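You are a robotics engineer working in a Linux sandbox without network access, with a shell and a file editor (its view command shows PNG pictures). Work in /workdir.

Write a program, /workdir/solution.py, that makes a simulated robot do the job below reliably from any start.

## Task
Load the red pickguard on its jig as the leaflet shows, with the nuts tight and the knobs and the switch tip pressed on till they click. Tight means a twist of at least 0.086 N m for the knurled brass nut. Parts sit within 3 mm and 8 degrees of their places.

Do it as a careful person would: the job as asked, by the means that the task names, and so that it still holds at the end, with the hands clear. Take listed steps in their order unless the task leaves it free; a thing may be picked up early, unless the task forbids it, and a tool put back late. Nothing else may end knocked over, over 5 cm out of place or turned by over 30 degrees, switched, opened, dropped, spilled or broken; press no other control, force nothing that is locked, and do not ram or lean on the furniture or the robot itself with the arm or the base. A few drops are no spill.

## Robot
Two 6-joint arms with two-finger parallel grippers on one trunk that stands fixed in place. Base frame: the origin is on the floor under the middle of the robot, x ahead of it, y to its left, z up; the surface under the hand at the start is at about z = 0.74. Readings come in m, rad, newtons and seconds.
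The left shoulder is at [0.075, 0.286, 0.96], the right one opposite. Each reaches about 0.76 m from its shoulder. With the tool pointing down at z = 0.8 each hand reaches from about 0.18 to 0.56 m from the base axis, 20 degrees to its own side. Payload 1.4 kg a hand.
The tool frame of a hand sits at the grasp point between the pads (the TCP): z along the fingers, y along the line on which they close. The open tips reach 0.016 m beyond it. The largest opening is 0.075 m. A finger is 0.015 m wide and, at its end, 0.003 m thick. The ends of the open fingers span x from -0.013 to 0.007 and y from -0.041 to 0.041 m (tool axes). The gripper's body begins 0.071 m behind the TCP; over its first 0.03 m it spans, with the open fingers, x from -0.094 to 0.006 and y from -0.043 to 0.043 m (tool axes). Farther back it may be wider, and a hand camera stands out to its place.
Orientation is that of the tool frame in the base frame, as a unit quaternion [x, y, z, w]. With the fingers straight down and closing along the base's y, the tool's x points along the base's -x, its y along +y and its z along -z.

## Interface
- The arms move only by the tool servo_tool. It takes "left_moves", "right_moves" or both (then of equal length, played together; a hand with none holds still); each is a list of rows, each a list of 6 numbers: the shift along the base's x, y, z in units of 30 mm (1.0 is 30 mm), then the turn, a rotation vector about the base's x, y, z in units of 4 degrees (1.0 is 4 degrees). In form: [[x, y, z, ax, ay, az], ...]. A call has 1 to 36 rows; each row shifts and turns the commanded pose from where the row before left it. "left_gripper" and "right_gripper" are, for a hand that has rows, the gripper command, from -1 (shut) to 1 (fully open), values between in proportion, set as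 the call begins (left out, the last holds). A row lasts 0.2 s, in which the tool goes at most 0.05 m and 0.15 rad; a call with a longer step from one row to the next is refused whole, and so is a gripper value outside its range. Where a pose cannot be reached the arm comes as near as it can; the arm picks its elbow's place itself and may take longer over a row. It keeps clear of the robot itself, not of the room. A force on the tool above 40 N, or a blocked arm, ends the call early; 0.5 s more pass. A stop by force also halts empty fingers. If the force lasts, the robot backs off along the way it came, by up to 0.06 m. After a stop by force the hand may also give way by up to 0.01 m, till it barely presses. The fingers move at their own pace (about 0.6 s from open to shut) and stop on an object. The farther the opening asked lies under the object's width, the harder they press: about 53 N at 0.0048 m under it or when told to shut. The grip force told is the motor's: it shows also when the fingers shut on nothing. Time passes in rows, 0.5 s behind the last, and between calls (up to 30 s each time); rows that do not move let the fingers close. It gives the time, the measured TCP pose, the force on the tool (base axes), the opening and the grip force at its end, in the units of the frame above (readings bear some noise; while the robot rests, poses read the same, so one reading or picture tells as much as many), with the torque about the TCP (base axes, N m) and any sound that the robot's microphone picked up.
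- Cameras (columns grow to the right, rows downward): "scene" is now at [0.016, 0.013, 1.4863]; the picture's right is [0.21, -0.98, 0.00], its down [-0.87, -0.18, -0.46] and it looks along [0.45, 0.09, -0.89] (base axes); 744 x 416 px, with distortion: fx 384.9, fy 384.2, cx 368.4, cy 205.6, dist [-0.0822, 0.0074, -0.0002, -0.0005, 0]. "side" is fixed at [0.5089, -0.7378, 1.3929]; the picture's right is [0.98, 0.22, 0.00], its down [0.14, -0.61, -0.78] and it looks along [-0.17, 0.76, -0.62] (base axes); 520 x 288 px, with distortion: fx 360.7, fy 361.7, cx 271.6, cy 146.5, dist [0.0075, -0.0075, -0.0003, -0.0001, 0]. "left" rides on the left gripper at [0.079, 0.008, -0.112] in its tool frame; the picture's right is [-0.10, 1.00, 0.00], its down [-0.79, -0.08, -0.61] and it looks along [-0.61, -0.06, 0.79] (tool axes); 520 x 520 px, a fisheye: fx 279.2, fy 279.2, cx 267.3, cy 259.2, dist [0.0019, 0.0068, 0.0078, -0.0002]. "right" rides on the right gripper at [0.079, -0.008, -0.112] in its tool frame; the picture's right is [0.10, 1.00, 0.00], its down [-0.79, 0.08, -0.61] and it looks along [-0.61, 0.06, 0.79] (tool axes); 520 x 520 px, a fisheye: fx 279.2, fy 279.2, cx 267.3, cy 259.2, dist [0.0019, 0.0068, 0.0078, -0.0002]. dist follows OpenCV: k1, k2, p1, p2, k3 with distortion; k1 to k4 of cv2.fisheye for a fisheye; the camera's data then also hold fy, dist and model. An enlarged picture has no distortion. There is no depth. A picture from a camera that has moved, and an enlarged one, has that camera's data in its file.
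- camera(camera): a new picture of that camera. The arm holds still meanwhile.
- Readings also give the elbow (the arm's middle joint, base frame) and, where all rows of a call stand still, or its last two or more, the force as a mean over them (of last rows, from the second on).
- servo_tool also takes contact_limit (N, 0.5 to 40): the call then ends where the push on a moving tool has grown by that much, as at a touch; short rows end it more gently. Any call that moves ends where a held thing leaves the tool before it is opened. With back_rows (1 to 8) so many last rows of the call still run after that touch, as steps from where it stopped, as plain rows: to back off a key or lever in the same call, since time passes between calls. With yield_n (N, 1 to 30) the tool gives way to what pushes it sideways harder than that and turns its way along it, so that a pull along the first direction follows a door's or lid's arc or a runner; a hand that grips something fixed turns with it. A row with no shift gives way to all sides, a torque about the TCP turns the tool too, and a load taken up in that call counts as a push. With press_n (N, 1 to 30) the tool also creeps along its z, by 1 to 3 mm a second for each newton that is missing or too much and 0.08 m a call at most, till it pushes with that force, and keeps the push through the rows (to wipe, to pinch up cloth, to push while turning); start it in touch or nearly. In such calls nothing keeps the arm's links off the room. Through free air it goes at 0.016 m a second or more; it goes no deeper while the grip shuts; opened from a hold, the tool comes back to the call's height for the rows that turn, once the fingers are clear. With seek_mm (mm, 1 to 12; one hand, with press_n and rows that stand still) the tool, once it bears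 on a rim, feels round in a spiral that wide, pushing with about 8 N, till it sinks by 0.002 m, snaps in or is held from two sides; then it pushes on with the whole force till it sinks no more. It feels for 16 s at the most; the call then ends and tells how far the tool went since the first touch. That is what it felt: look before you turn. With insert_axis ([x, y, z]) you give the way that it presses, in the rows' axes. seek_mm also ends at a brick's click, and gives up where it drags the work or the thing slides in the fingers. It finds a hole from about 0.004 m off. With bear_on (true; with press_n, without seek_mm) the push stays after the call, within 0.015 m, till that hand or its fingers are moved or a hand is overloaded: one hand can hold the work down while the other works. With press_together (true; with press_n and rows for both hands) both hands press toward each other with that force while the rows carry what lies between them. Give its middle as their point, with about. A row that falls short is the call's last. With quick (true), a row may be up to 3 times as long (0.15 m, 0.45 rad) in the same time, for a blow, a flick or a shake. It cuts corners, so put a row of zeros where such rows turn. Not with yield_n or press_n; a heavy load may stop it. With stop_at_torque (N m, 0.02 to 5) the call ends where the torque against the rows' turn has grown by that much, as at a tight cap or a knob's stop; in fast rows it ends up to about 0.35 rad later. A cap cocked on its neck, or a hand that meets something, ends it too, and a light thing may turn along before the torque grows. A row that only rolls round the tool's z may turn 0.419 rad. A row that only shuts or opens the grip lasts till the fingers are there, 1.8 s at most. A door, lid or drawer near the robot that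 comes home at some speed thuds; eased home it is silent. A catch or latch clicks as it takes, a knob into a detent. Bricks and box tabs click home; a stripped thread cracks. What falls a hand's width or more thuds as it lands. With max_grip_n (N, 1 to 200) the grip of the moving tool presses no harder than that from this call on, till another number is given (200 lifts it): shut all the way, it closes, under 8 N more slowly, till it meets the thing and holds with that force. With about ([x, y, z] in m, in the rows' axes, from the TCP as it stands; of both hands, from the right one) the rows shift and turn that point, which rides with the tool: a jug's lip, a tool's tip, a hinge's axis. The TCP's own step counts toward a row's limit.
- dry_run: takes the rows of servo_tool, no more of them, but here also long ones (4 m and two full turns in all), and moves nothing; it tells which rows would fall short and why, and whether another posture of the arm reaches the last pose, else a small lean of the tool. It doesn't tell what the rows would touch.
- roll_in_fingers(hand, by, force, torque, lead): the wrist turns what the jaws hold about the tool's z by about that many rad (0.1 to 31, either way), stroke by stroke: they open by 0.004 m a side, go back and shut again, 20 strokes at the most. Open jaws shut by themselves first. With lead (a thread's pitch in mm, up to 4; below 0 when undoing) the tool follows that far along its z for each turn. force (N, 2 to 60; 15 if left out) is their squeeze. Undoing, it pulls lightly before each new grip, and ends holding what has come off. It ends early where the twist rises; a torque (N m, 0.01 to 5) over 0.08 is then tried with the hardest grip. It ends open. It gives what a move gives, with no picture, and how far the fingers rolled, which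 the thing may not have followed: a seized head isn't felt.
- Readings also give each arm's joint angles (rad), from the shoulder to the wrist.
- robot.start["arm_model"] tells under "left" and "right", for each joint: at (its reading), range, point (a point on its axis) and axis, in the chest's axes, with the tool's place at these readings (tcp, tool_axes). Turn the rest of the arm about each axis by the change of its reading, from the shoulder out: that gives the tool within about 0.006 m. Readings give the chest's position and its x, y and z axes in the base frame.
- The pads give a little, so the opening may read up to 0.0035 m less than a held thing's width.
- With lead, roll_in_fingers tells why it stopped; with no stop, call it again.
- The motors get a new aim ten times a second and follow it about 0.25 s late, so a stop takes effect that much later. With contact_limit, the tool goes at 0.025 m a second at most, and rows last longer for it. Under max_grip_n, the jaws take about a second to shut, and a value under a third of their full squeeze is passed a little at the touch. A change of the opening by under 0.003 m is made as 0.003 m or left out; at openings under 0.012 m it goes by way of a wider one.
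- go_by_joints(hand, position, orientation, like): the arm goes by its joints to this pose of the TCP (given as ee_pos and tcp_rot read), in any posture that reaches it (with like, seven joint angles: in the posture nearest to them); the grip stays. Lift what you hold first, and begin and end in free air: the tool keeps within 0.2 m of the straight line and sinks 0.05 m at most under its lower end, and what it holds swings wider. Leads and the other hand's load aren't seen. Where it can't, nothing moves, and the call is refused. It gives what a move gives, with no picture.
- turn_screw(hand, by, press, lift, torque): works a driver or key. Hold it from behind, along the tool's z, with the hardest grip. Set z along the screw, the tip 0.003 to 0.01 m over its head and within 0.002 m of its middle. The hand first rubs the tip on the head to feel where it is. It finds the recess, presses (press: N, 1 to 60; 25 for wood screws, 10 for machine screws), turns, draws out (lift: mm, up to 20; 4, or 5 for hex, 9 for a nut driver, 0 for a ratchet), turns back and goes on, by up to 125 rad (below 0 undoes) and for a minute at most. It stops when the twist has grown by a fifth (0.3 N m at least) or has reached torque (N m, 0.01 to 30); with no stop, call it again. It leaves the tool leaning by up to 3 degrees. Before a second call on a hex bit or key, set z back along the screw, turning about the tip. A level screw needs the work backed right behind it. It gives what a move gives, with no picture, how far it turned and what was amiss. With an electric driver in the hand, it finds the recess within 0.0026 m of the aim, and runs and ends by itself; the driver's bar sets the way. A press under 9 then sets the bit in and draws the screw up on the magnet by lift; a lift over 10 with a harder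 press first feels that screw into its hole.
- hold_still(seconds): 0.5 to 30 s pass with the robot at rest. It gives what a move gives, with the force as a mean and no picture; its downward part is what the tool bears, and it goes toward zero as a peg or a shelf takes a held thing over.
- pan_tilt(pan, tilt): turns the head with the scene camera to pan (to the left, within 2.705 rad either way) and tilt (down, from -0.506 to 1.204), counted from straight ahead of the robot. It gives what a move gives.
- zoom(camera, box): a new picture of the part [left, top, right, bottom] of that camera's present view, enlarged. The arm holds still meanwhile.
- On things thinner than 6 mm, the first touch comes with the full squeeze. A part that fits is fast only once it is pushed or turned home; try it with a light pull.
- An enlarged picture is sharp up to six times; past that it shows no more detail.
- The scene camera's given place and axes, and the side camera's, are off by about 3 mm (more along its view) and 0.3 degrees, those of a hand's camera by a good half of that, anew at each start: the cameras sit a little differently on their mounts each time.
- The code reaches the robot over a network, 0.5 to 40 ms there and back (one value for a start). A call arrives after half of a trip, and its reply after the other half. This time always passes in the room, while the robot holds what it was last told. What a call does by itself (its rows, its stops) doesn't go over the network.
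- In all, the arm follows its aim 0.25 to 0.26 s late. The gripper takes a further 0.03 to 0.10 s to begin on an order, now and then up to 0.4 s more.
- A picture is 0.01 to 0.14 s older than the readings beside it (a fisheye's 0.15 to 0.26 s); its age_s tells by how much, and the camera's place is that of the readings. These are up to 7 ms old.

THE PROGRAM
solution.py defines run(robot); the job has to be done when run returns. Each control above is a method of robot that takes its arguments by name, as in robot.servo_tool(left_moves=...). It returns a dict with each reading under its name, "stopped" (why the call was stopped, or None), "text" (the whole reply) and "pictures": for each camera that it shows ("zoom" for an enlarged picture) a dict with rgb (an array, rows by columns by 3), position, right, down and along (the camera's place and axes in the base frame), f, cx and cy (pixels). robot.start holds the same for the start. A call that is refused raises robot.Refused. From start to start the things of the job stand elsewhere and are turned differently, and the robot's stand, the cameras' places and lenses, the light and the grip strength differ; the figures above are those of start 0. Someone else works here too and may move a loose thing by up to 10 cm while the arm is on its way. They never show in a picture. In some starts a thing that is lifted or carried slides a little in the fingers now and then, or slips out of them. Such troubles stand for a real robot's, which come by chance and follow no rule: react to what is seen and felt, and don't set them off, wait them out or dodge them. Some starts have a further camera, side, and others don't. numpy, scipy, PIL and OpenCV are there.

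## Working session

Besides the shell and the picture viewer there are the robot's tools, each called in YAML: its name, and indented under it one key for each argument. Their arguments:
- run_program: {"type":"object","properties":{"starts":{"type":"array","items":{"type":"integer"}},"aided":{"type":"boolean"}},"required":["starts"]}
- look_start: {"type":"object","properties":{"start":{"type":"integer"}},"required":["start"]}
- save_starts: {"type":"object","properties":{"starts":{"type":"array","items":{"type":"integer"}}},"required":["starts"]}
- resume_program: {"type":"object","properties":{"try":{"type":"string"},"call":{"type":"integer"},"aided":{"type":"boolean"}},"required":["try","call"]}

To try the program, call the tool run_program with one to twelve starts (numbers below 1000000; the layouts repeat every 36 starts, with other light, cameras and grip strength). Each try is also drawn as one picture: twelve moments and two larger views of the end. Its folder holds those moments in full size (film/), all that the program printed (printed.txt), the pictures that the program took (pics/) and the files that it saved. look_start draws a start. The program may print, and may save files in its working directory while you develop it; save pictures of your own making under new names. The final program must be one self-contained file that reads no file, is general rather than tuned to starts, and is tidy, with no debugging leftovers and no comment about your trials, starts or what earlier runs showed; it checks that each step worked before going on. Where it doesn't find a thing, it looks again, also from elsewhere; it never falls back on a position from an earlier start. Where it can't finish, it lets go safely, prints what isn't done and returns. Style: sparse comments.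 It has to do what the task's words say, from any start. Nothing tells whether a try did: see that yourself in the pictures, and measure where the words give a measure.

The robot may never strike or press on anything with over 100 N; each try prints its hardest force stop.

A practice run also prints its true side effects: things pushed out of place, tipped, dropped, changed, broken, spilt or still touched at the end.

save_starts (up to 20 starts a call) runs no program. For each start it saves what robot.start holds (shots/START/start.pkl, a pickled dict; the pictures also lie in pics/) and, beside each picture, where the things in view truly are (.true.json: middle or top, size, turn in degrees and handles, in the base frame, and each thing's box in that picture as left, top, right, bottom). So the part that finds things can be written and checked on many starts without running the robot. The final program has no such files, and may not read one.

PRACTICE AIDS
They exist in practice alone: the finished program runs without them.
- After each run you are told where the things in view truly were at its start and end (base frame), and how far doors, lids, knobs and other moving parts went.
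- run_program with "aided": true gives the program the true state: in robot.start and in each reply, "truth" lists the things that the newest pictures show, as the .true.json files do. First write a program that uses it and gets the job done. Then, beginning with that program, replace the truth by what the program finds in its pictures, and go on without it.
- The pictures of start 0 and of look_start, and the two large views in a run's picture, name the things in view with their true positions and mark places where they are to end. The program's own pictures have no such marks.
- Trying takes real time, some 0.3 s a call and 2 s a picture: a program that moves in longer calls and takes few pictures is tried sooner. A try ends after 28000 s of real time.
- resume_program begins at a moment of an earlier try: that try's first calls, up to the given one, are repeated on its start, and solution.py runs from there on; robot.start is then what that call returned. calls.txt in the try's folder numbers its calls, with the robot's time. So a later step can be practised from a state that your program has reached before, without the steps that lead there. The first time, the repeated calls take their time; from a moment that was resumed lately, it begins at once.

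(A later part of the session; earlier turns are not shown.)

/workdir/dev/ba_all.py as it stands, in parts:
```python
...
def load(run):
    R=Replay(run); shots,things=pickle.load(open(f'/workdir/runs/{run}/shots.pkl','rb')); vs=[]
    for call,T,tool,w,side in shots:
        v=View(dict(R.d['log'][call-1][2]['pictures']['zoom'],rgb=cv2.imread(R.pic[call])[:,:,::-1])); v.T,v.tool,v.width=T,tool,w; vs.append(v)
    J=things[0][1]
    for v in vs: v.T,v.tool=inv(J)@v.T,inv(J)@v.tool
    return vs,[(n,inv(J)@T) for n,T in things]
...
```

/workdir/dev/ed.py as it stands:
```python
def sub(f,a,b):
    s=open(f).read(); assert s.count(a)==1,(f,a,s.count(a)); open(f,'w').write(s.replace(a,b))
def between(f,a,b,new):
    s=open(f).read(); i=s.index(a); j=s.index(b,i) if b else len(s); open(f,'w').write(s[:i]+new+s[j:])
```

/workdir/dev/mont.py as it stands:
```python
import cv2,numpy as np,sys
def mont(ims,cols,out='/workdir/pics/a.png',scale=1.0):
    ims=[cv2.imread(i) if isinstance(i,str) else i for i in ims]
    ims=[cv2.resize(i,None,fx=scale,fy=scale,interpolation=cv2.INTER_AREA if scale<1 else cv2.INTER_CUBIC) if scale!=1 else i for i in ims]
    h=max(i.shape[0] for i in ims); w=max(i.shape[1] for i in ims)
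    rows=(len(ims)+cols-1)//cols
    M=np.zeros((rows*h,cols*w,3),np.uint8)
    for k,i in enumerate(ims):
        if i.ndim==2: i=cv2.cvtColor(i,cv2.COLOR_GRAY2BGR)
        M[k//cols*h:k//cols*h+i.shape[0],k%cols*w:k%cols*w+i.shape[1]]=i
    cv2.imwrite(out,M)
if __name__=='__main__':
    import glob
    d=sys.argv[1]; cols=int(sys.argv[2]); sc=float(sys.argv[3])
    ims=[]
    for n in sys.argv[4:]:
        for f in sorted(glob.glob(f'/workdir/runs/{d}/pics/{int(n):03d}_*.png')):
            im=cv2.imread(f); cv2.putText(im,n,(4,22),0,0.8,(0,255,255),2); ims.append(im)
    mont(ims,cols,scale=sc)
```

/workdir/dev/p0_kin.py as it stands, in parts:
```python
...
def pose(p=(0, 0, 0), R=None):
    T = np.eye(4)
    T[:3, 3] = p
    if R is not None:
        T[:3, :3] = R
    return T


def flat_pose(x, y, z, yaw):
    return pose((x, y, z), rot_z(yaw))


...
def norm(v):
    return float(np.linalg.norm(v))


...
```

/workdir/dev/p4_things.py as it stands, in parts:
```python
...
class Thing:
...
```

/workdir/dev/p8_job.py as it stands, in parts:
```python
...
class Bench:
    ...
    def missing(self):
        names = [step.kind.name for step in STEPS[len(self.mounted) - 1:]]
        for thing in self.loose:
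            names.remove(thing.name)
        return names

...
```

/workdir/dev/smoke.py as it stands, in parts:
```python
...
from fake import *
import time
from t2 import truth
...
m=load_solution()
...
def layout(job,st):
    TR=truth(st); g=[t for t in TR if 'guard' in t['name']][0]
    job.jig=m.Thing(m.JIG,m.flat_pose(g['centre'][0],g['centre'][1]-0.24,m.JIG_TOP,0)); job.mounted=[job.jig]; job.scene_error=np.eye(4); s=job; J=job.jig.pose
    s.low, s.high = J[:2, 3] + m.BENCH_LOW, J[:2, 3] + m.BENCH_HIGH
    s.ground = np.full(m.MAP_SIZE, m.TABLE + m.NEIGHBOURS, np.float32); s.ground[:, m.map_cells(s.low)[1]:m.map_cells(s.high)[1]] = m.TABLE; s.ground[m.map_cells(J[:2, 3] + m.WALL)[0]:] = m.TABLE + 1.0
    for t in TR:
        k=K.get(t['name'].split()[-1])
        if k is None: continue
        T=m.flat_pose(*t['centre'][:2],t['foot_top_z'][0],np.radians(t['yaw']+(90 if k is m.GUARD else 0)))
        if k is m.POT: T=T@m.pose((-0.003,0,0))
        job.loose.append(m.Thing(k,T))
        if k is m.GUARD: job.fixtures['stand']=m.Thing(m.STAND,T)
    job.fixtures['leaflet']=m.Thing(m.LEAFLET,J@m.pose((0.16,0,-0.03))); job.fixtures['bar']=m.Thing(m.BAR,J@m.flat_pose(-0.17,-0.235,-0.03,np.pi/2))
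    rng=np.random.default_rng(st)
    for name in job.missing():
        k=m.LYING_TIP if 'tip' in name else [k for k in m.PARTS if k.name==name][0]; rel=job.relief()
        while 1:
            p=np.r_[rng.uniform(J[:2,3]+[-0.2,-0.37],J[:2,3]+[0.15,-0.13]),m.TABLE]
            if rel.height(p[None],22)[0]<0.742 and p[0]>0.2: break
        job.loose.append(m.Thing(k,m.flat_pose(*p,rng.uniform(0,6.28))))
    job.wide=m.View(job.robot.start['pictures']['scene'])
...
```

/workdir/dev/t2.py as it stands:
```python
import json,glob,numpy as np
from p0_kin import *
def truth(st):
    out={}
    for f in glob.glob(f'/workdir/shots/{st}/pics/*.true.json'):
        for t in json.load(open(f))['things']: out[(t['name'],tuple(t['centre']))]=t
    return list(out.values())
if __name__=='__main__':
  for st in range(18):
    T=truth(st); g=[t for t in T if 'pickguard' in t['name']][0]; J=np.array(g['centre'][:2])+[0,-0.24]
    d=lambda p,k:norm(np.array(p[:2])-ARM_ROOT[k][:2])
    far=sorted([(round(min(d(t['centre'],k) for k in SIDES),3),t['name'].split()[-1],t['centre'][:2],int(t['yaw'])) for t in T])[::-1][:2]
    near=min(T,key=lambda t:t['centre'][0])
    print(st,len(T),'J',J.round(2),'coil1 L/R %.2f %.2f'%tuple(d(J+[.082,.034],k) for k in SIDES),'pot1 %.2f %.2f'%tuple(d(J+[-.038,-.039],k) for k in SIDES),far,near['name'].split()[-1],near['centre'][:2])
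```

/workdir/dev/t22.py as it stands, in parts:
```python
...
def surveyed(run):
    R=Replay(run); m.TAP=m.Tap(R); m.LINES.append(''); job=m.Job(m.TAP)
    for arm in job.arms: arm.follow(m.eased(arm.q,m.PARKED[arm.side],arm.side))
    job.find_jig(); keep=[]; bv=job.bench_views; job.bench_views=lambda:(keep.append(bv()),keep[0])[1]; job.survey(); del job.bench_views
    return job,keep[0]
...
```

```bash
cd /workdir/dev && cat > t24.py <<'EOF'
# store surveyed layouts: python t24.py RUN starts
from t22 import *
import os
os.makedirs('lay',exist_ok=True)
for st in sys.argv[2:]:
    job,views=surveyed(f'{sys.argv[1]}_start{st}'); TR=truth(st)
    L=[(t.kind.name,t.pose) for t in job.loose]
    for x in TR:
        n={'potentiometer':'pot'}.get(x['name'].split()[-1],x['name'].split()[-1])
        if n in job.missing() and min(m.norm(t.pose[:2,3]-x['centre'][:2]) for t in job.loose)>0.015: L.append((n,m.flat_pose(*x['centre'][:2],0.74,np.radians(x['yaw']))))
    pickle.dump(dict(J=job.jig.pose,loose=L,fix={k:t.pose for k,t in job.fixtures.items()}),open(f'lay/{st}.pkl','wb'))
EOF
(python t24.py 029 0 5 13 16 1 3 & python t24.py 029 4 6 7 8 10 12; wait)
python - <<'EOF'
from ed import *
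sub('smoke.py',"    rng=np.random.default_rng(st)\n","""    rng=np.random.default_rng(st)
    if os.path.exists(f'lay/{st}.pkl'):
        job.loose=[m.Thing(KN[n],T) for n,T in D['loose']]; job.fixtures={n:m.Thing(KN[n],T) for n,T in D['fix'].items()}
""")
sub('smoke.py',"job.mounted=[job.jig];","job.mounted=[job.jig]\n    if os.path.exists(f'lay/{st}.pkl'): D=pickle.load(open(f'lay/{st}.pkl','rb')); job.jig.pose=D['J']\n    KN={k.name:k for k in m.KINDS};")
sub('smoke.py',"import time","import time,os")
EOF
(timeout 500 python smoke.py 0 1 3 4 5 6 > /tmp/s1.txt 2>&1 & timeout 500 python smoke.py 7 8 10 12 13 16 > /tmp/s2.txt 2>&1; wait); cat /tmp/s1.txt /tmp/s2.txt | grep -v '^$'
```

```text
== 0
coil r w14 L32 | coil r w14 L22 | coil r w14 L12 | cove l w18 L22 | cove r w18 L22 | cove r w18 L42 | pot r w10 L-0 | pot l w10 L-0 | pot r w10 L-0 | swit l w50 L-0 | pick l w26 L-12 | 
  NO PLAN nut [170.0, -149.0, 740.0] 170 J [371.7, 86.3]
    left d 0.462 margin 0.87 reach 112 room 0.6 finite 0 at goal 121
    right d 0.187 margin 0.79 reach 121 room 0.6 finite 0 at goal 107
sim 417 cpu 13 calls 173
== 1
coil l w14 L12 | coil r w14 L42 | 
  NO PLAN coil [629.3, -130.1, 740.0] 67 J [419.0, 138.6]
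    left d 0.714 margin -1.00 reach 0 room  finite 0 at goal 56
    right d 0.594 margin 0.41 reach 9 room -9.3 finite 0 at goal 13
sim 85 cpu 2 calls 35
== 3
coil r w66 L42 | coil r w14 L42 | coil r w66 L42 | cove r w18 L50 | cove r w18 L32 | cove r w18 L42 | pot l w10 L-0 | pot r w10 L-0 | pot r w10 L32 | swit l w12 L-22 | pick l w26 L12 | nut l w15 L12 | [r 4.1] nut r w15 L-0 | [r 4.1] nut r w15 L-0 | [r 4.1] knob r w19 L-0 | knob r w19 L-0 | knob r w19 L-0 | lyin l w11 L12> lyin r w11 L50 | swit r w11 L-0 | 
sim 1393 cpu 32 calls 709
== 4
coil l w66 L42 | coil r w14 L32 | coil r w66 L32 | cove l w18 L-12 | cove r w70 L32 | cove r w18 L22 | pot r w10 L-0 | pot r w10 L-0 | pot r w10 L-0 | swit l w50 L22 | pick l w26 L-0 | nut l w15 L-0 | [r 4.1] nut r w15 L-0 | [r 4.1] nut r w15 L22 | [r 4.1] knob r w19 L-0 | knob r w19 L-12 | knob r w19 L-0 | lyin l w11 L-0> lyin l w11 L50 | swit l w11 L22 | 
sim 1375 cpu 30 calls 709
== 5
coil l w14 L-0 | coil r w14 L42 | coil r w14 L32 | cove l w18 L-0 | cove l w18 L42 | cove l w18 L42 | pot l w10 L-12 | pot l w10 L-0 | pot r w10 L-0 | swit l w12 L-0 | 
  NO PLAN pickguard [379.6, 473.6, 760.8] -2 J [370.3, 191.3]
    left d 0.364 margin 0.86 reach 10 room -39.6 finite 0 at goal 4
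    right d 0.837 margin -1.00 reach 0 room  finite 0 at goal 0
sim 377 cpu 10 calls 156
== 6
coil l w66 L32 | coil r w14 L32 | coil r w14 L22 | cove l w18 L42 | cove r w70 L42 | cove r w70 L32 | pot r w10 L12 | pot l w10 L-0 | pot r w10 L-0 | swit l w12 L-12 | pick l w26 L-0 | nut r w15 L-22 | [l 4.1] nut r w15 L-0 | [r 4.1] nut r w15 L-0 | [r 4.1] knob r w19 L-12 | knob r w19 L-0 | knob r w19 L-0 | 
  NO PLAN switch tip [259.6, 93.6, 740.0] -153 J [424.4, 89.5]
    left d 0.287 margin 0.85 reach 60 room 1.0 finite 0 at goal 60
    right d 0.441 margin 0.87 reach 28 room 1.0 finite 0 at goal 20
sim 1336 cpu 33 calls 679
== 7
coil r w14 L32 | coil r w14 L12 | coil r w66 L42 | cove r w18 L32 | cove r w18 L12 | cove r w18 L32 | pot r w10 L-0 | pot r w10 L-0 | pot r w10 L-0 | swit r w12 L42 | pick l w26 L-0 | nut r w15 L-0 | [r 4.1] nut r w15 L-0 | [r 4.1] nut r w15 L-0 | [r 4.2] knob r w19 L-0 | knob r w19 L-0 | knob r w19 L22 | lyin l w11 L-30 | swit r w11 L12 | 
sim 1332 cpu 29 calls 683
== 8
coil l w14 L32 | coil r w66 L42 | 
  NO PLAN coil [704.4, -219.1, 740.0] 47 J [470.6, 85.1]
    left d 0.828 margin -1.00 reach 0 room  finite 0 at goal 53
    right d 0.650 margin 0.15 reach 2 room -57.1 finite 0 at goal 17
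sim 86 cpu 2 calls 36
== 10
coil l w14 L12 | coil l w14 L32 | coil r w66 L50> coil l w14 L12 | cove l w18 L-22 | cove l w18 L-0 | cove r w18 L22 | pot l w10 L-0 | pot l w10 L-0 | pot r w10 L-0 | swit l w12 L-0 | pick l w26 L-0 | nut l w15 L-0 | [l 4.1] nut r w15 L-0 | [l 4.1] nut l w15 L-0 | [l 4.1] knob l w19 L-12 | knob r w19 L-0 | knob r w19 L22 | lyin l w11 L-0> lyin r w11 L50 | swit r w11 L22 | 
sim 1449 cpu 36 calls 729
== 12
coil l w14 L32 | coil r w14 L22 | coil r w14 L22 | cove r w18 L42 | cove r w18 L22 | cove r w18 L22 | pot r w10 L-0 | pot r w10 L-0 | pot r w10 L-0 | swit l w12 L-0 | pick l w26 L-0 | nut l w15 L-0 | [l 4.1] nut r w15 L-0 | [r 4.1] nut r w15 L-0 | [r 4.1] knob l w19 L-0 | knob r w19 L-0 | knob r w19 L22 | lyin l w11 L-22> lyin r w11 L50 | swit r w11 L-0 | 
sim 1383 cpu 35 calls 704
== 13
coil l w14 L32 | coil r w14 L32 | coil r w14 L32 | cove l w18 L32 | cove r w18 L32 | cove r w70 L32 | pot r w10 L-0 | pot r w10 L-0 | pot r w10 L22 | swit r w12 L12 | pick l w26 L-0 | nut r w15 L-0 | [r 4.1] nut r w15 L-0 | [r 4.1] nut r w15 L-0 | [r 4.1] knob r w19 L-0 | knob r w19 L-0 | knob r w19 L-0 | lyin l w11 L-0> lyin l w11 L50 | swit l w11 L22 | 
sim 1377 cpu 33 calls 702
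== 16
coil l w14 L22 | coil l w66 L12 | coil r w14 L32 | cove l w18 L42 | cove r w18 L42 | cove r w18 L22 | pot l w10 L-0 | pot l w10 L-0 | pot r w10 L50> pot r w10 L-0 | swit l w12 L-0 | 
  NO PLAN pickguard [470.8, 355.6, 760.8] -1 J [467.2, 90.6]
    left d 0.415 margin 0.82 reach 8 room -9.1 finite 0 at goal 8
    right d 0.774 margin -1.00 reach 0 room  finite 0 at goal 2
sim 425 cpu 16 calls 173
```

run_program:
  starts: [0,3,4,7,10,12,13]

```text
start 0: the program ran to its end; ended at 1198 s after 561 calls; force stops 0; side effects: none; picture: runs/030_start0/film.png
truly, at the start (base frame, m): red pickguard middle [0.336, 0.334, 0.763], turned -89.0 degrees; bare single coil middle [0.489, -0.122, 0.749], turned -69.0 degrees; cream coil cover middle [0.674, -0.242, 0.749], turned 7.0 degrees; new potentiometer middle [0.387, -0.071, 0.758], turned 92.0 degrees; bare single coil middle [0.433, -0.094, 0.749], turned -97.0 degrees; cream coil cover middle [0.468, -0.241, 0.749], turned -102.0 degrees; new potentiometer middle [0.18, -0.272, 0.758], turned -175.0 degrees; bare single coil middle [0.295, -0.294, 0.749], turned 91.0 degrees; cream coil cover middle [0.355, -0.145, 0.749], turned -92.0 degrees; new potentiometer middle [0.402, -0.261, 0.758], turned -156.0 degrees; green blade switch middle [0.195, 0.403, 0.763], turned -89.0 degrees; knurled brass nut middle [0.251, -0.253, 0.742], turned -164.0 degrees; chrome dome knob middle [0.316, -0.182, 0.749], turned -19.0 degrees; knurled brass nut middle [0.194, -0.032, 0.742], turned 162.0 degrees; chrome dome knob middle [0.25, -0.186, 0.749], turned -86.0 degrees; knurled brass nut middle [0.17, -0.149, 0.742], turned 170.0 degrees
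truly, at the end (base frame, m): red pickguard middle [0.336, 0.334, 0.763], turned -89.0 degrees; bare single coil middle [0.335, 0.119, 0.771], turned -100.0 degrees; cream coil cover middle [0.335, 0.118, 0.774], turned 80.0 degrees; new potentiometer middle [0.335, 0.043, 0.78], turned -90.0 degrees; bare single coil middle [0.395, 0.118, 0.771], turned -90.0 degrees; cream coil cover middle [0.395, 0.118, 0.774], turned -90.0 degrees; new potentiometer middle [0.18, -0.272, 0.758], turned -175.0 degrees; bare single coil middle [0.454, 0.119, 0.771], turned 90.0 degrees; cream coil cover middle [0.454, 0.12, 0.774], turned -90.0 degrees; new potentiometer middle [0.29, 0.032, 0.78], turned -91.0 degrees; green blade switch middle [0.195, 0.403, 0.763], turned -89.0 degrees; knurled brass nut middle [0.251, -0.253, 0.742], turned -164.0 degrees; chrome dome knob middle [0.316, -0.182, 0.749], turned -19.0 degrees; knurled brass nut middle [0.194, -0.032, 0.742], turned 162.0 degrees; chrome dome knob middle [0.25, -0.186, 0.749], turned -86.0 degrees; knurled brass nut middle [0.17, -0.149, 0.742], turned 170.0 degrees
123 Trouble: the left arm was stopped
465 Trouble: the pot is not to be found
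485 Trouble: the right arm was stopped on its way
556 Trouble: the pot is not to be found
556 Stopped: the pot is not to be found
561 Not done: pot, switch, pickguard, nut, nut, nut, knob, knob, knob, switch tip
561 1198 real 892 cpu 183

start 3: the program ran to its end; ended at 1718 s after 1325 calls; force stops 0; side effects: none; picture: runs/030_start3/film.png
truly, at the start (base frame, m): red pickguard middle [0.471, 0.296, 0.763], turned -86.0 degrees; bare single coil middle [0.594, -0.142, 0.749], turned -96.0 degrees; cream coil cover middle [0.569, -0.278, 0.749], turned 89.0 degrees; new potentiometer middle [0.62, -0.217, 0.758], turned 160.0 degrees; bare single coil middle [0.536, -0.153, 0.749], turned -75.0 degrees; cream coil cover middle [0.62, -0.338, 0.749], turned 117.0 degrees; new potentiometer middle [0.438, -0.181, 0.758], turned -170.0 degrees; bare single coil middle [0.674, -0.241, 0.749], turned -88.0 degrees; cream coil cover middle [0.51, -0.282, 0.749], turned -72.0 degrees; new potentiometer middle [0.274, -0.041, 0.758], turned -34.0 degrees; green blade switch middle [0.287, 0.372, 0.763], turned 126.0 degrees; knurled brass nut middle [0.344, -0.091, 0.742], turned 167.0 degrees; chrome dome knob middle [0.42, -0.253, 0.749], turned 99.0 degrees; chrome dome knob middle [0.345, -0.306, 0.749], turned -103.0 degrees; knurled brass nut middle [0.432, -0.107, 0.742], turned 127.0 degrees; chrome dome knob middle [0.288, -0.322, 0.749], turned 77.0 degrees
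truly, at the end (base frame, m): red pickguard middle [0.365, -0.125, 0.768], turned -28.0 degrees; bare single coil middle [0.495, 0.069, 0.771], turned -91.0 degrees; cream coil cover middle [0.495, 0.07, 0.774], turned 90.0 degrees; new potentiometer middle [0.379, -0.265, 0.759], turned -30.0 degrees; bare single coil middle [0.555, 0.069, 0.771], turned -89.0 degrees; cream coil cover middle [0.435, 0.069, 0.774], turned -100.0 degrees; new potentiometer middle [0.372, -0.222, 0.762], turned -31.0 degrees; bare single coil middle [0.435, 0.069, 0.771], turned -101.0 degrees; cream coil cover middle [0.555, 0.069, 0.774], turned -89.0 degrees; new potentiometer middle [0.384, -0.177, 0.767], turned -27.0 degrees; green blade switch middle [0.487, -0.023, 0.769], turned 40.0 degrees; knurled brass nut middle [0.381, -0.176, 0.768], turned -177.0 degrees; chrome dome knob middle [0.42, -0.253, 0.749], turned 99.0 degrees; chrome dome knob middle [0.345, -0.306, 0.749], turned -103.0 degrees; knurled brass nut middle [0.369, -0.22, 0.763], turned -66.0 degrees; chrome dome knob middle [0.381, -0.177, 0.78], turned 84.0 degrees
61 Trouble: the coil is not where it was
1309 Trouble: the right arm was stopped
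1313 Trouble: the right arm was stopped
1317 Trouble: the right arm was stopped
1317 Stopped: the right arm was stopped
1321 Trouble: the right arm was stopped
1325 Not done: knob, knob, knob, switch tip
1325 1718 real 1621 cpu 88

start 4: the program ran to its end; ended at 626 s after 446 calls; force stops 0; side effects: none; picture: runs/030_start4/film.png
truly, at the start (base frame, m): red pickguard middle [0.476, 0.254, 0.763], turned -96.0 degrees; bare single coil middle [0.61, -0.137, 0.749], turned 95.0 degrees; cream coil cover middle [0.295, -0.072, 0.749], turned 62.0 degrees; new potentiometer middle [0.504, -0.182, 0.758], turned -162.0 degrees; bare single coil middle [0.399, -0.218, 0.749], turned 30.0 degrees; cream coil cover middle [0.485, -0.26, 0.749], turned -103.0 degrees; new potentiometer middle [0.315, -0.338, 0.758], turned 8.0 degrees; bare single coil middle [0.4, -0.318, 0.749], turned -45.0 degrees; cream coil cover middle [0.597, -0.275, 0.749], turned -174.0 degrees; new potentiometer middle [0.378, -0.119, 0.758], turned 137.0 degrees; green blade switch middle [0.278, 0.125, 0.763], turned 25.0 degrees; knurled brass nut middle [0.531, -0.313, 0.742], turned -39.0 degrees; chrome dome knob middle [0.559, -0.204, 0.749], turned -117.0 degrees; chrome dome knob middle [0.265, -0.171, 0.749], turned 37.0 degrees; knurled brass nut middle [0.291, 0.048, 0.742], turned -72.0 degrees; chrome dome knob middle [0.262, -0.298, 0.749], turned -41.0 degrees
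truly, at the end (base frame, m): red pickguard middle [0.476, 0.254, 0.763], turned -96.0 degrees; bare single coil middle [0.435, 0.069, 0.771], turned 80.0 degrees; cream coil cover middle [0.554, 0.068, 0.774], turned 90.0 degrees; new potentiometer middle [0.355, -0.043, 0.78], turned -92.0 degrees; bare single coil middle [0.555, 0.068, 0.771], turned 90.0 degrees; cream coil cover middle [0.495, 0.069, 0.774], turned -90.0 degrees; new potentiometer middle [0.435, -0.007, 0.78], turned -94.0 degrees; bare single coil middle [0.495, 0.069, 0.771], turned 90.0 degrees; cream coil cover middle [0.435, 0.069, 0.774], turned -100.0 degrees; new potentiometer middle [0.39, -0.018, 0.78], turned -91.0 degrees; green blade switch middle [0.487, -0.023, 0.769], turned -140.0 degrees; knurled brass nut middle [0.531, -0.313, 0.742], turned -39.0 degrees; chrome dome knob middle [0.559, -0.204, 0.749], turned -117.0 degrees; chrome dome knob middle [0.265, -0.171, 0.749], turned 37.0 degrees; knurled brass nut middle [0.291, 0.048, 0.742], turned -72.0 degrees; chrome dome knob middle [0.262, -0.298, 0.749], turned -41.0 degrees
411 Trouble: the pickguard is not where it was
426 Trouble: the pickguard is not where it was
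441 Trouble: the pickguard is not where it was
441 Stopped: the pickguard is not where it was
446 Not done: pickguard, nut, nut, nut, knob, knob, knob, switch tip
446 626 real 495 cpu 59

start 7: the program ran to its end; ended at 2618 s after 2241 calls; force stops 0; side effects: none; picture: runs/030_start7/film.png
truly, at the start (base frame, m): red pickguard middle [0.422, 0.232, 0.763], turned -90.0 degrees; bare single coil middle [0.464, -0.174, 0.749], turned -161.0 degrees; cream coil cover middle [0.361, -0.31, 0.749], turned -3.0 degrees; new potentiometer middle [0.24, -0.075, 0.758], turned 118.0 degrees; bare single coil middle [0.676, -0.303, 0.749], turned -73.0 degrees; cream coil cover middle [0.551, -0.389, 0.749], turned 147.0 degrees; new potentiometer middle [0.366, -0.174, 0.758], turned 42.0 degrees; bare single coil middle [0.445, -0.356, 0.749], turned -83.0 degrees; cream coil cover middle [0.357, -0.247, 0.749], turned 118.0 degrees; new potentiometer middle [0.231, -0.134, 0.758], turned 5.0 degrees; green blade switch middle [0.242, 0.218, 0.763], turned 133.0 degrees; knurled brass nut middle [0.259, 0.111, 0.742], turned -11.0 degrees; chrome dome knob middle [0.367, -0.382, 0.749], turned 103.0 degrees; knurled brass nut middle [0.422, -0.226, 0.742], turned -160.0 degrees; chrome dome knob middle [0.273, -0.354, 0.749], turned 100.0 degrees; knurled brass nut middle [0.297, -0.162, 0.742], turned 34.0 degrees
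truly, at the end (base frame, m): red pickguard middle [0.422, -0.015, 0.777], turned -90.0 degrees; bare single coil middle [0.445, 0.019, 0.771], turned -91.0 degrees; cream coil cover middle [0.445, 0.019, 0.774], turned 90.0 degrees; new potentiometer middle [0.34, -0.067, 0.78], turned -90.0 degrees; bare single coil middle [0.385, 0.019, 0.771], turned -100.0 degrees; cream coil cover middle [0.385, 0.019, 0.774], turned -100.0 degrees; new potentiometer middle [0.305, -0.094, 0.78], turned -90.0 degrees; bare single coil middle [0.505, 0.018, 0.771], turned 89.0 degrees; cream coil cover middle [0.505, 0.019, 0.774], turned -90.0 degrees; new potentiometer middle [0.385, -0.057, 0.78], turned -92.0 degrees; green blade switch middle [0.437, -0.073, 0.769], turned 40.0 degrees; knurled brass nut middle [0.385, -0.054, 0.781], turned -46.0 degrees; chrome dome knob middle [0.339, -0.064, 0.793], turned 41.0 degrees; knurled brass nut middle [0.305, -0.09, 0.781], turned -25.0 degrees; chrome dome knob middle [0.385, -0.054, 0.793], turned 73.0 degrees; knurled brass nut middle [0.339, -0.064, 0.781], turned 157.0 degrees
1452 Trouble: the knob does not go into its place
1789 Trouble: the switch tip does not go into its place
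2011 Trouble: the switch tip does not go into its place
2232 Trouble: the switch tip does not go into its place
2232 Stopped: the switch tip does not go into its place
2241 Not done: switch tip
2241 2618 real 2422 cpu 134

start 10: the program ran to its end; ended at 1912 s after 1448 calls; force stops 0; side effects: none; picture: runs/030_start10/film.png
truly, at the start (base frame, m): red pickguard middle [0.425, 0.381, 0.763], turned -80.0 degrees; bare single coil middle [0.681, -0.147, 0.749], turned 119.0 degrees; cream coil cover middle [0.349, -0.023, 0.749], turned -91.0 degrees; new potentiometer middle [0.235, 0.182, 0.758], turned -163.0 degrees; bare single coil middle [0.533, -0.027, 0.749], turned 140.0 degrees; cream coil cover middle [0.479, -0.181, 0.749], turned -115.0 degrees; new potentiometer middle [0.384, -0.244, 0.758], turned -165.0 degrees; bare single coil middle [0.42, -0.051, 0.749], turned -86.0 degrees; cream coil cover middle [0.326, -0.167, 0.749], turned 3.0 degrees; new potentiometer middle [0.361, -0.091, 0.758], turned -169.0 degrees; green blade switch middle [0.225, 0.262, 0.763], turned 119.0 degrees; knurled brass nut middle [0.23, 0.0, 0.742], turned 102.0 degrees; chrome dome knob middle [0.237, -0.245, 0.749], turned -85.0 degrees; knurled brass nut middle [0.238, -0.201, 0.742], turned 57.0 degrees; chrome dome knob middle [0.577, -0.119, 0.749], turned -116.0 degrees; knurled brass nut middle [0.312, -0.11, 0.742], turned 170.0 degrees
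truly, at the end (base frame, m): red pickguard middle [0.422, 0.134, 0.777], turned -90.0 degrees; bare single coil middle [0.385, 0.169, 0.771], turned 80.0 degrees; cream coil cover middle [0.445, 0.169, 0.774], turned -90.0 degrees; new potentiometer middle [0.385, 0.093, 0.78], turned -93.0 degrees; bare single coil middle [0.445, 0.169, 0.771], turned 89.0 degrees; cream coil cover middle [0.385, 0.169, 0.774], turned -100.0 degrees; new potentiometer middle [0.305, 0.057, 0.78], turned -92.0 degrees; bare single coil middle [0.505, 0.169, 0.771], turned -91.0 degrees; cream coil cover middle [0.505, 0.169, 0.774], turned -91.0 degrees; new potentiometer middle [0.34, 0.083, 0.78], turned -92.0 degrees; green blade switch middle [0.437, 0.077, 0.769], turned 40.0 degrees; knurled brass nut middle [0.385, 0.096, 0.781], turned -164.0 degrees; chrome dome knob middle [0.34, 0.086, 0.793], turned -24.0 degrees; knurled brass nut middle [0.34, 0.086, 0.781], turned 69.0 degrees; chrome dome knob middle [0.305, 0.06, 0.793], turned -178.0 degrees; knurled brass nut middle [0.305, 0.06, 0.781], turned 66.0 degrees
362 Trouble: the pot is not where it was
1412 Trouble: the left arm was stopped on its way
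1439 Trouble: the left arm was stopped on its way
1443 Trouble: the left arm was stopped
1443 Stopped: the left arm was stopped
1448 Not done: switch tip
1448 1912 real 1675 cpu 121

start 12: the program ran to its end; ended at 2523 s after 1731 calls; force stops 0; side effects: none; picture: runs/030_start12/film.png
truly, at the start (base frame, m): red pickguard middle [0.416, 0.27, 0.763], turned -80.0 degrees; bare single coil middle [0.554, -0.155, 0.749], turned -97.0 degrees; cream coil cover middle [0.497, -0.235, 0.749], turned -15.0 degrees; new potentiometer middle [0.335, -0.22, 0.758], turned -176.0 degrees; bare single coil middle [0.51, -0.143, 0.749], turned -91.0 degrees; cream coil cover middle [0.615, -0.297, 0.749], turned 12.0 degrees; new potentiometer middle [0.282, -0.342, 0.758], turned -173.0 degrees; bare single coil middle [0.388, -0.142, 0.749], turned -101.0 degrees; cream coil cover middle [0.536, -0.315, 0.749], turned -98.0 degrees; new potentiometer middle [0.417, -0.244, 0.758], turned -14.0 degrees; green blade switch middle [0.23, 0.261, 0.763], turned 79.0 degrees; knurled brass nut middle [0.307, -0.269, 0.742], turned 135.0 degrees; chrome dome knob middle [0.323, -0.177, 0.749], turned -62.0 degrees; knurled brass nut middle [0.24, 0.08, 0.742], turned -55.0 degrees; chrome dome knob middle [0.569, -0.238, 0.749], turned -125.0 degrees; knurled brass nut middle [0.288, -0.188, 0.742], turned 21.0 degrees
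truly, at the end (base frame, m): red pickguard middle [0.422, 0.035, 0.777], turned -90.0 degrees; bare single coil middle [0.385, 0.068, 0.771], turned -100.0 degrees; cream coil cover middle [0.505, 0.069, 0.774], turned 90.0 degrees; new potentiometer middle [0.34, -0.017, 0.78], turned -92.0 degrees; bare single coil middle [0.445, 0.068, 0.771], turned -90.0 degrees; cream coil cover middle [0.385, 0.069, 0.774], turned 80.0 degrees; new potentiometer middle [0.385, -0.007, 0.78], turned -93.0 degrees; bare single coil middle [0.505, 0.069, 0.771], turned -90.0 degrees; cream coil cover middle [0.445, 0.069, 0.774], turned -90.0 degrees; new potentiometer middle [0.305, -0.043, 0.78], turned -91.0 degrees; green blade switch middle [0.437, -0.023, 0.769], turned -140.0 degrees; knurled brass nut middle [0.341, -0.013, 0.786], turned -2.0 degrees; chrome dome knob middle [0.323, -0.177, 0.749], turned -62.0 degrees; knurled brass nut middle [0.385, -0.004, 0.781], turned -19.0 degrees; chrome dome knob middle [0.569, -0.238, 0.749], turned -125.0 degrees; knurled brass nut middle [0.341, -0.013, 0.781], turned -72.0 degrees
180 Trouble: the right arm was stopped on its way
1207 Trouble: the nut does not get tight
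1648 Trouble: the nut does not get tight
1726 Trouble: the nut is not to be found
1726 Stopped: the nut is not to be found
1731 Not done: nut, nut, knob, knob, knob, switch tip
1731 2523 real 2332 cpu 152

start 13: the program ran to its end; ended at 1421 s after 954 calls; force stops 0; side effects: none; picture: runs/030_start13/film.png
truly, at the start (base frame, m): red pickguard middle [0.479, 0.279, 0.763], turned -89.0 degrees; bare single coil middle [0.515, -0.237, 0.749], turned -175.0 degrees; cream coil cover middle [0.657, -0.268, 0.749], turned -106.0 degrees; new potentiometer middle [0.483, -0.138, 0.758], turned -87.0 degrees; bare single coil middle [0.637, -0.345, 0.749], turned -21.0 degrees; cream coil cover middle [0.534, -0.336, 0.749], turned 71.0 degrees; new potentiometer middle [0.284, -0.336, 0.758], turned 28.0 degrees; bare single coil middle [0.286, -0.052, 0.749], turned -142.0 degrees; cream coil cover middle [0.368, -0.162, 0.749], turned 103.0 degrees; new potentiometer middle [0.59, -0.185, 0.758], turned 134.0 degrees; green blade switch middle [0.292, 0.137, 0.763], turned 10.0 degrees; knurled brass nut middle [0.409, -0.16, 0.742], turned 87.0 degrees; chrome dome knob middle [0.38, -0.228, 0.749], turned -25.0 degrees; knurled brass nut middle [0.446, -0.255, 0.742], turned 36.0 degrees; chrome dome knob middle [0.406, -0.276, 0.749], turned -35.0 degrees; knurled brass nut middle [0.543, -0.174, 0.742], turned -7.0 degrees
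truly, at the end (base frame, m): red pickguard middle [0.471, 0.033, 0.777], turned -90.0 degrees; bare single coil middle [0.495, 0.069, 0.771], turned -90.0 degrees; cream coil cover middle [0.435, 0.069, 0.774], turned -100.0 degrees; new potentiometer middle [0.39, -0.017, 0.78], turned -90.0 degrees; bare single coil middle [0.435, 0.069, 0.771], turned 80.0 degrees; cream coil cover middle [0.495, 0.069, 0.774], turned 90.0 degrees; new potentiometer middle [0.435, -0.007, 0.78], turned -90.0 degrees; bare single coil middle [0.555, 0.069, 0.771], turned -90.0 degrees; cream coil cover middle [0.555, 0.069, 0.774], turned 90.0 degrees; new potentiometer middle [0.355, -0.043, 0.78], turned -89.0 degrees; green blade switch middle [0.487, -0.024, 0.769], turned -140.0 degrees; knurled brass nut middle [0.435, -0.004, 0.786], turned -79.0 degrees; chrome dome knob middle [0.38, -0.228, 0.749], turned -25.0 degrees; knurled brass nut middle [0.433, -0.003, 0.791], turned -116.0 degrees; chrome dome knob middle [0.406, -0.276, 0.749], turned -35.0 degrees; chrome dome knob middle [0.342, -0.344, 0.749], turned 163.0 degrees
500 Trouble: a pose is out of reach
725 Trouble: the nut does not go into its place
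947 Trouble: the nut does not go into its place
947 Stopped: the nut does not go into its place
949 Trouble: there is no room to put the nut down
954 Not done: nut, nut, nut, knob, knob, knob, switch tip
954 1421 real 1098 cpu 127
```

```bash
cd /workdir/dev && cat > tr.sh <<'EOF'
#!/bin/bash
# tr.sh RUN FROM TO [width]
awk -v a=$2 -v b=$3 '$1>=a && $1<=b' /workdir/runs/$1/trace.txt | sed -E 's/ +/ /g; s/, /,/g; s/^([0-9]+) [0-9]+ /\1 /' | cut -c1-${4:-170}
EOF
chmod +x tr.sh; for s in 0 3 4 7 10 12 13; do echo "== $s"; grep -h '^[0-9]* [0-9]* !' ../runs/030_start$s/trace.txt | grep -v snap | cut -c1-260 | head -8; done; ./tr.sh 030_start7 1 2300 | grep "STEP" | tr '\n' ';'
```

```text
== 0
123 356 ! servo_tool stopped in row 6 (left hand): the held thing left the tool; the commanded pose is now the measured one
485 975 ! servo_tool right hand out of reach, approached as far as the arm can: row 8 (row 8: the arm would meet the robot's body; short by 0.009 m and 0.0 rad)
== 3
1309 1688 ! servo_tool stopped in row 7 (right hand): the arm was blocked; the commanded pose is now the measured one
== 4
== 7
== 10
1412 1836 ! servo_tool left hand out of reach, approached as far as the arm can: row 15 (row 15: the arm would meet the robot's body; short by 0.003 m and 0.105 rad)
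1439 1901 ! servo_tool left hand out of reach, approached as far as the arm can: row 15 (row 15: the arm would meet the robot's body; short by 0.002 m and 0.105 rad)
1443 1904 ! servo_tool left hand out of reach, approached as far as the arm can: row 3 (row 3: the arm would meet the robot's body; short by 0.003 m and 0.0 rad)
== 12
180 280 ! servo_tool stopped in row 10 (right hand): the held thing left the tool; the commanded pose is now the measured one
== 13
58 STEP 1 coil;91 STEP 2 coil;120 STEP 3 coil;154 STEP 4 cover;178 STEP 5 cover;205 STEP 6 cover;241 STEP 7 pot;277 STEP 8 pot;307 STEP 9 pot;331 STEP 10 switch;358 STEP 11 pickguard;419 STEP 12 nut;704 STEP 13 nut;967 STEP 14 nut;1259 STEP 15 knob;1471 STEP 15 knob;1496 STEP 16 knob;1543 STEP 17 knob;1588 STEP 18 switch tip;1807 STEP 18 switch tip;2029 STEP 18 switch tip;
```

```bash
cd /workdir/dev && ./tr.sh 030_start3 1225 1312 150 | grep -v "fit fit_mounted\|fit refit"
```

```text
1225 swing (1) True -0.41 twist 0.03 w 14.0 [2.0,2.3,-1.0] [0.2,-0.2,0.2]
1226 swing (1) True -0.41 twist 0.02 w 14.0 [2.1,2.3,-1.0] [0.0,-0.4,0.1]
1227 swing (1) True -0.41 twist 0.04 w 14.0 [2.4,1.5,-0.9] [0.2,-0.9,0.0]
1228 swing (1) True -0.41 twist 0.04 w 14.0 [2.2,1.0,-1.0] [-0.0,-1.0,0.1]
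1229 swing (1) True -0.41 twist 0.00 w 14.0 [2.2,0.6,-0.9] [-0.2,-0.8,0.1]
1230 swing (1) True -0.41 twist 0.05 w 14.0 [1.9,-0.2,-0.9] [-0.2,-0.8,0.1]
1231 swing (1) True -0.41 twist 0.10 w 14.0 [1.0,0.1,-1.0] [-0.4,-0.4,0.4]
1233 grip (1) 26.9
1234 swing (1) True 4.12 twist -0.03 w 26.9 [0.0,1.2,-0.3] [0.1,0.2,-0.0]
1237 settle (3) err 0.5 at [-0.2,0.4,-0.1] [-0.4,0.7,-0.0]
1239 sight (2) 
1239 fit screw sup 0.52 n 65 [0.0,-0.0,-0.4] [-0.0,0.1,-0.0]
1239 settle (0) err 0.3 at [-0.0,0.3,-0.2] [-0.5,0.7,-0.0]
1240 grip (1) 14.0
1241 swing (1) True -0.41 twist -0.01 w 14.0 [0.3,2.1,-0.8] [0.2,0.4,0.4]
1242 swing (1) True -0.41 twist 0.00 w 14.0 [1.3,2.0,-0.7] [0.4,0.3,0.3]
1243 swing (1) True -0.41 twist 0.05 w 14.0 [1.6,1.9,-0.7] [0.4,0.1,0.2]
1244 swing (1) True -0.41 twist 0.02 w 14.0 [2.0,1.7,-0.8] [0.2,-0.1,-0.0]
1245 swing (1) True -0.41 twist 0.04 w 14.0 [2.0,1.7,-1.0] [0.1,-0.1,0.2]
1246 swing (1) True -0.41 twist 0.04 w 14.0 [2.0,1.3,-0.9] [0.2,-0.6,0.3]
1247 swing (1) True -0.41 twist 0.07 w 14.0 [2.0,0.8,-0.8] [-0.1,-0.8,0.2]
1248 swing (1) True -0.41 twist 0.03 w 14.0 [2.0,0.5,-0.8] [-0.2,-0.9,0.3]
1249 swing (1) True -0.41 twist 0.03 w 13.7 [2.3,-0.1,-0.9] [-0.2,-0.7,0.1]
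1250 swing (1) True -0.41 twist 0.06 w 13.7 [1.2,0.3,-1.1] [-0.2,-0.4,0.3]
1252 grip (1) 26.9
1253 swing (1) True 4.13 twist -0.02 w 26.9 [-0.9,1.5,-0.1] [0.0,0.3,-0.0]
1257 settle (4) err 0.7 at [-0.4,0.6,1.0] [-0.5,0.4,0.1]
1259 sight (2) 
1259 fit screw sup 0.57 n 65 [0.1,0.0,-0.4] [-0.1,0.1,0.0]
1261 settle (2) err 0.5 at [-0.3,0.4,0.4] [-0.9,0.5,0.1]
1262 grip (1) 14.0
1263 swing (1) True -0.41 twist 0.08 w 14.0 [-0.3,2.3,-1.1] [0.2,0.7,0.1]
1264 swing (1) True -0.41 twist -0.01 w 14.0 [0.8,1.9,-1.0] [0.3,0.3,0.0]
1265 swing (1) True -0.41 twist 0.02 w 14.0 [0.9,1.9,-1.1] [0.1,0.1,0.2]
1266 swing (1) True -0.41 twist 0.04 w 14.0 [1.3,2.1,-1.4] [0.1,-0.2,0.3]
1267 swing (1) True -0.41 twist 0.06 w 13.7 [1.5,1.9,-1.3] [0.2,-0.2,0.4]
1268 swing (1) True -0.41 twist 0.09 w 13.7 [1.3,1.6,-1.2] [0.2,-0.7,0.8]
1269 swing (1) True -0.41 twist 0.21 w 13.7 [1.4,1.2,-1.3] [0.1,-0.7,1.3]
1270 swing (1) True -0.41 twist 0.36 w 13.7 [1.5,0.7,-1.5] [-0.2,-0.9,2.4]
1273 steady_twist (3) 0.258
1275 grip (1) 25.0
1276 move (1) [4.2,2.2,3.6] [0.3,-1.1,0.0]
1277 sight (1) 
1277 fit check_seated sup 0.52 n 65 [0.0,0.0,1.4] [-0.3,-0.5,0.0]
1277 check_seated (1) SEATED nut [-0.1,0.1,1.4] [-0.0,-0.0,0.0]
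1277 STEP 15 knob
1277 PICK knob right [285.8,-328.4,740.0] w 19.0 lean -0 final
1279 fit see_loose sup 0.63 n 100 [-0.1,0.3,-0.0] [-0.0,-0.0,-0.5]
1280 move (1) [-2.4,1.2,-2.0] [0.0,-0.1,-0.1]
1281 move (1) [3.8,-0.1,0.1] [-0.1,-0.9,0.1]
1284 settle (3) err 1.0 at [1.0,0.2,-0.0] [-0.2,-0.3,0.0]
1285 grip (1) 17.9
1286 move (1) [2.4,0.1,0.1] [-0.0,-0.6,-0.1]
1287 fit see_held sup 0.65 n 54 [-0.1,-0.1,-0.1] [-0.3,-0.5,-0.0]
1289 move (1) [1.2,0.5,4.3] [-0.2,-0.2,0.1]
1290 fit see_held sup 0.65 n 59 [0.1,-0.7,0.1] [-0.1,0.1,0.0]
1290 sight (1) part-point [-0.1,-0.9,12.2] 0.3
1296 settle (6) err 0.9 at [2.7,1.6,6.7] [-1.6,1.2,0.5]
1298 fit see_held sup 0.67 n 58 [-0.3,-0.2,-0.3] [-0.2,-0.0,0.0]
1298 sight (2) part-point [3.7,1.0,6.7] 0.3
1299 settle (1) err 0.2 at [0.7,0.2,2.0] [-2.3,2.4,-0.1]
1300 feel True -0.5,-0.6,-4.7 [-2.7,3.2,-0.2]
1301 descend (1) f 1.5 above 0.6 z 13.3 F [0.2,-2.1,4.4] 
1302 fit see_held sup 0.68 n 58 [0.3,-0.1,0.3] [-0.1,-0.2,0.0]
1302 sight (1) part-point [-0.2,-1.6,-14.1] 0.1
1303 descend (1) f 5 above 1.3 z 12.8 F [-1.4,-0.7,5.7] 
1304 descend (1) f 9 above 0.9 z 11.8 F [-1.7,-1.3,9.6] 
1305 descend (1) f 13 above 0.9 z 10.7 F [-1.8,-0.9,15.9] 
1306 descend (1) f 17 above 1.3 z 10.0 F [-1.8,-2.0,19.9] 
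1307 descend (1) f 21 above 1.5 z 9.5 F [-2.2,-1.7,22.6] 
1308 descend (1) f 26 above -0.9 z 6.6 F [-2.4,-2.1,27.5] 
1309 ! servo_tool stopped in row 7 (right hand): the arm was blocked; the commanded pose is now the measured one
1309 FAILED Failed('the right arm was stopped')
1309 PRINT Trouble: the right arm was stopped
1311 ! servo_tool heard: snap
1311 move (1) [1.7,0.5,-2.8] [0.2,-0.7,0.1]
```

```bash
cd /workdir/dev && ./tr.sh 030_start7 1259 1310 150 | grep -v "fit fit_mounted\|fit refit\|see_held" | tail -n +9; echo ...; ./tr.sh 030_start7 1471 1588 150 | grep "feel\|descend\|SEATED\|STEP\|part-point"; echo; ./tr.sh 030_start10 1200 1412 150 | grep "feel\|descend\|SEATED\|STEP"
```

```text
1269 settle (6) err 6.3 at [-2.2,-5.9,-0.6] [9.9,-1.8,-1.3]
1270 grip (1) 17.8
1271 move (1) [-6.2,-4.4,0.6] [0.3,1.2,-0.0]
1274 move (1) [-2.1,-6.9,-3.8] [0.0,-0.1,0.0]
1275 sight (1) part-point [-1.9,-6.3,4.5] 0.3
1281 settle (6) err 3.1 at [-1.7,-1.7,1.9] [6.4,-4.4,0.2]
1283 sight (2) part-point [-1.7,-1.9,1.2] 0.3
1291 settle (8) err 3.9 at [-2.5,-4.0,-2.3] [13.0,-9.6,0.1]
1291 feel True [13.0,-9.6,0.1]
1292 descend (1) f 1.5 above 10.5 z 23.2 F [-1.2,-2.1,10.2] 
1293 sight (1) part-point [-2.2,-3.5,-2.4] 0.9
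1294 move (1) [-8.3,-4.0,-3.6] [-0.1,0.6,-0.3]
1300 settle (6) err 3.3 at [-2.0,-1.7,1.9] [5.9,-5.2,-0.6]
1302 sight (2) part-point [-2.8,-1.7,2.3] -0.6
1310 settle (8) err 3.9 at [-3.8,-3.1,-2.4] [12.6,-10.6,-0.4]
1310 feel True [12.6,-10.6,-0.4]
...
1471 STEP 15 knob
1483 sight (1) part-point [-3.0,-0.7,6.5] -0.2
1486 sight (2) part-point [0.5,-1.0,2.4] -0.3
1488 feel True -0.6,0.8,-1.8 0.0,-0.6,-3.3 [-0.0,-0.1,0.3]
1489 descend (1) f 1.5 above 1.3 z 14.0 F [0.3,0.2,4.9] 
1490 sight (1) part-point [-1.1,-0.4,-14.0] -0.4
1491 descend (1) f 5 above 1.0 z 13.4 F [0.0,-1.9,8.4] 
1492 descend (1) f 9 above -0.2 z 11.2 F [0.9,-1.0,12.5] snap
1496 check_seated (1) SEATED knob [-0.0,-0.4,0.7] [0.0,-0.0,0.0]
1496 STEP 16 knob
1514 sight (1) part-point [0.9,-4.1,0.7] -0.3
1522 sight (2) part-point [4.0,0.3,0.3] -0.5
1530 feel True [1.9,6.0,-1.6]
1531 descend (1) f 1.5 above 0.7 z 13.4 F [0.0,-0.6,4.2] 
1532 sight (1) part-point [-0.8,-0.8,-13.2] -0.9
1533 descend (1) f 5 above 0.6 z 12.1 F [-0.1,-0.4,9.0] 
1534 descend (1) f 9 above 0.5 z 10.7 F [-0.8,0.1,13.5] 
1535 descend (1) f 13 above 0.9 z 9.6 F [-1.1,0.0,18.7] 
1536 descend (1) f 17 above 1.4 z 9.0 F [-1.1,-0.2,22.4] 
1537 descend (1) f 21 above 0.2 z 7.2 F [-0.4,-0.5,25.5] 
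1538 descend (1) f 26 above -3.0 z 2.2 F [-0.2,0.2,29.6] 
1539 descend (1) f 31 above -1.4 z -1.3 F [-0.5,-1.1,33.8] snap
1543 check_seated (1) SEATED knob [-0.4,-0.5,-0.4] [0.0,-0.0,-0.0]
1543 STEP 17 knob
1559 sight (1) part-point [1.0,-3.3,0.6] 5.0
1567 sight (2) part-point [2.3,0.0,2.8] 4.4
1576 feel True 0.0,-1.9,-4.6 [2.2,8.2,-1.2]
1577 descend (1) f 1.5 above -0.7 z 12.0 F [-1.4,1.3,5.3] 
1578 sight (1) part-point [-2.6,0.5,-15.3] 3.8
1579 descend (1) f 5 above 0.7 z 10.5 F [-0.4,0.8,8.5] 
1580 descend (1) f 9 above 0.8 z 9.4 F [-1.2,1.0,13.2] 
1581 descend (1) f 13 above 0.8 z 8.1 F [-1.9,1.1,17.8] 
1582 descend (1) f 17 above 1.2 z 7.4 F [-1.6,0.7,22.1] 
1583 descend (1) f 21 above 0.2 z 5.6 F [-0.7,0.4,26.1] 
1584 descend (1) f 26 above -1.2 z 2.4 F [-1.9,0.9,29.6] snap
1588 check_seated (1) SEATED knob [0.5,-0.8,-0.2] [0.0,0.0,0.0]
1588 STEP 18 switch tip

1298 check_seated (1) SEATED nut [-0.1,-0.3,0.8] [0.0,-0.0,0.0]
1298 STEP 15 knob
1326 feel True -0.9,0.8,-1.3 -0.0,-0.4,-2.9 [0.4,-1.1,-0.5]
1327 descend (1) f 1.5 above 1.8 z 14.5 F [0.3,-0.3,3.1] 
1329 descend (1) f 5 above -0.3 z 12.2 F [0.4,-0.2,6.8] snap
1333 check_seated (1) SEATED knob [0.5,-0.7,-0.2] [0.0,0.0,-0.0]
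1333 STEP 16 knob
1361 feel True -0.3,-0.8,-0.4 -0.5,-0.9,-2.5 [1.3,0.2,0.9]
1362 descend (1) f 1.5 above 0.6 z 13.3 F [-0.1,-0.5,3.4] 
1364 descend (1) f 5 above 1.4 z 12.7 F [-0.7,-0.8,7.9] 
1365 descend (1) f 9 above 0.3 z 11.0 F [-0.5,0.2,11.3] snap
1369 check_seated (1) SEATED knob [-0.3,-0.7,-0.6] [0.0,-0.0,0.0]
1369 STEP 17 knob
1394 feel True 0.7,-1.6,-3.7 [-2.6,1.6,1.4]
1395 descend (1) f 1.5 above 0.2 z 12.9 F [-0.9,-1.7,2.0] 
1397 descend (1) f 5 above 0.7 z 11.5 F [-0.1,-0.2,8.1] 
1398 descend (1) f 9 above 1.0 z 10.4 F [-1.1,-0.2,11.2] snap
1402 check_seated (1) SEATED knob [0.1,-0.2,-0.8] [-0.0,0.0,0.0]
1402 STEP 18 switch tip
```

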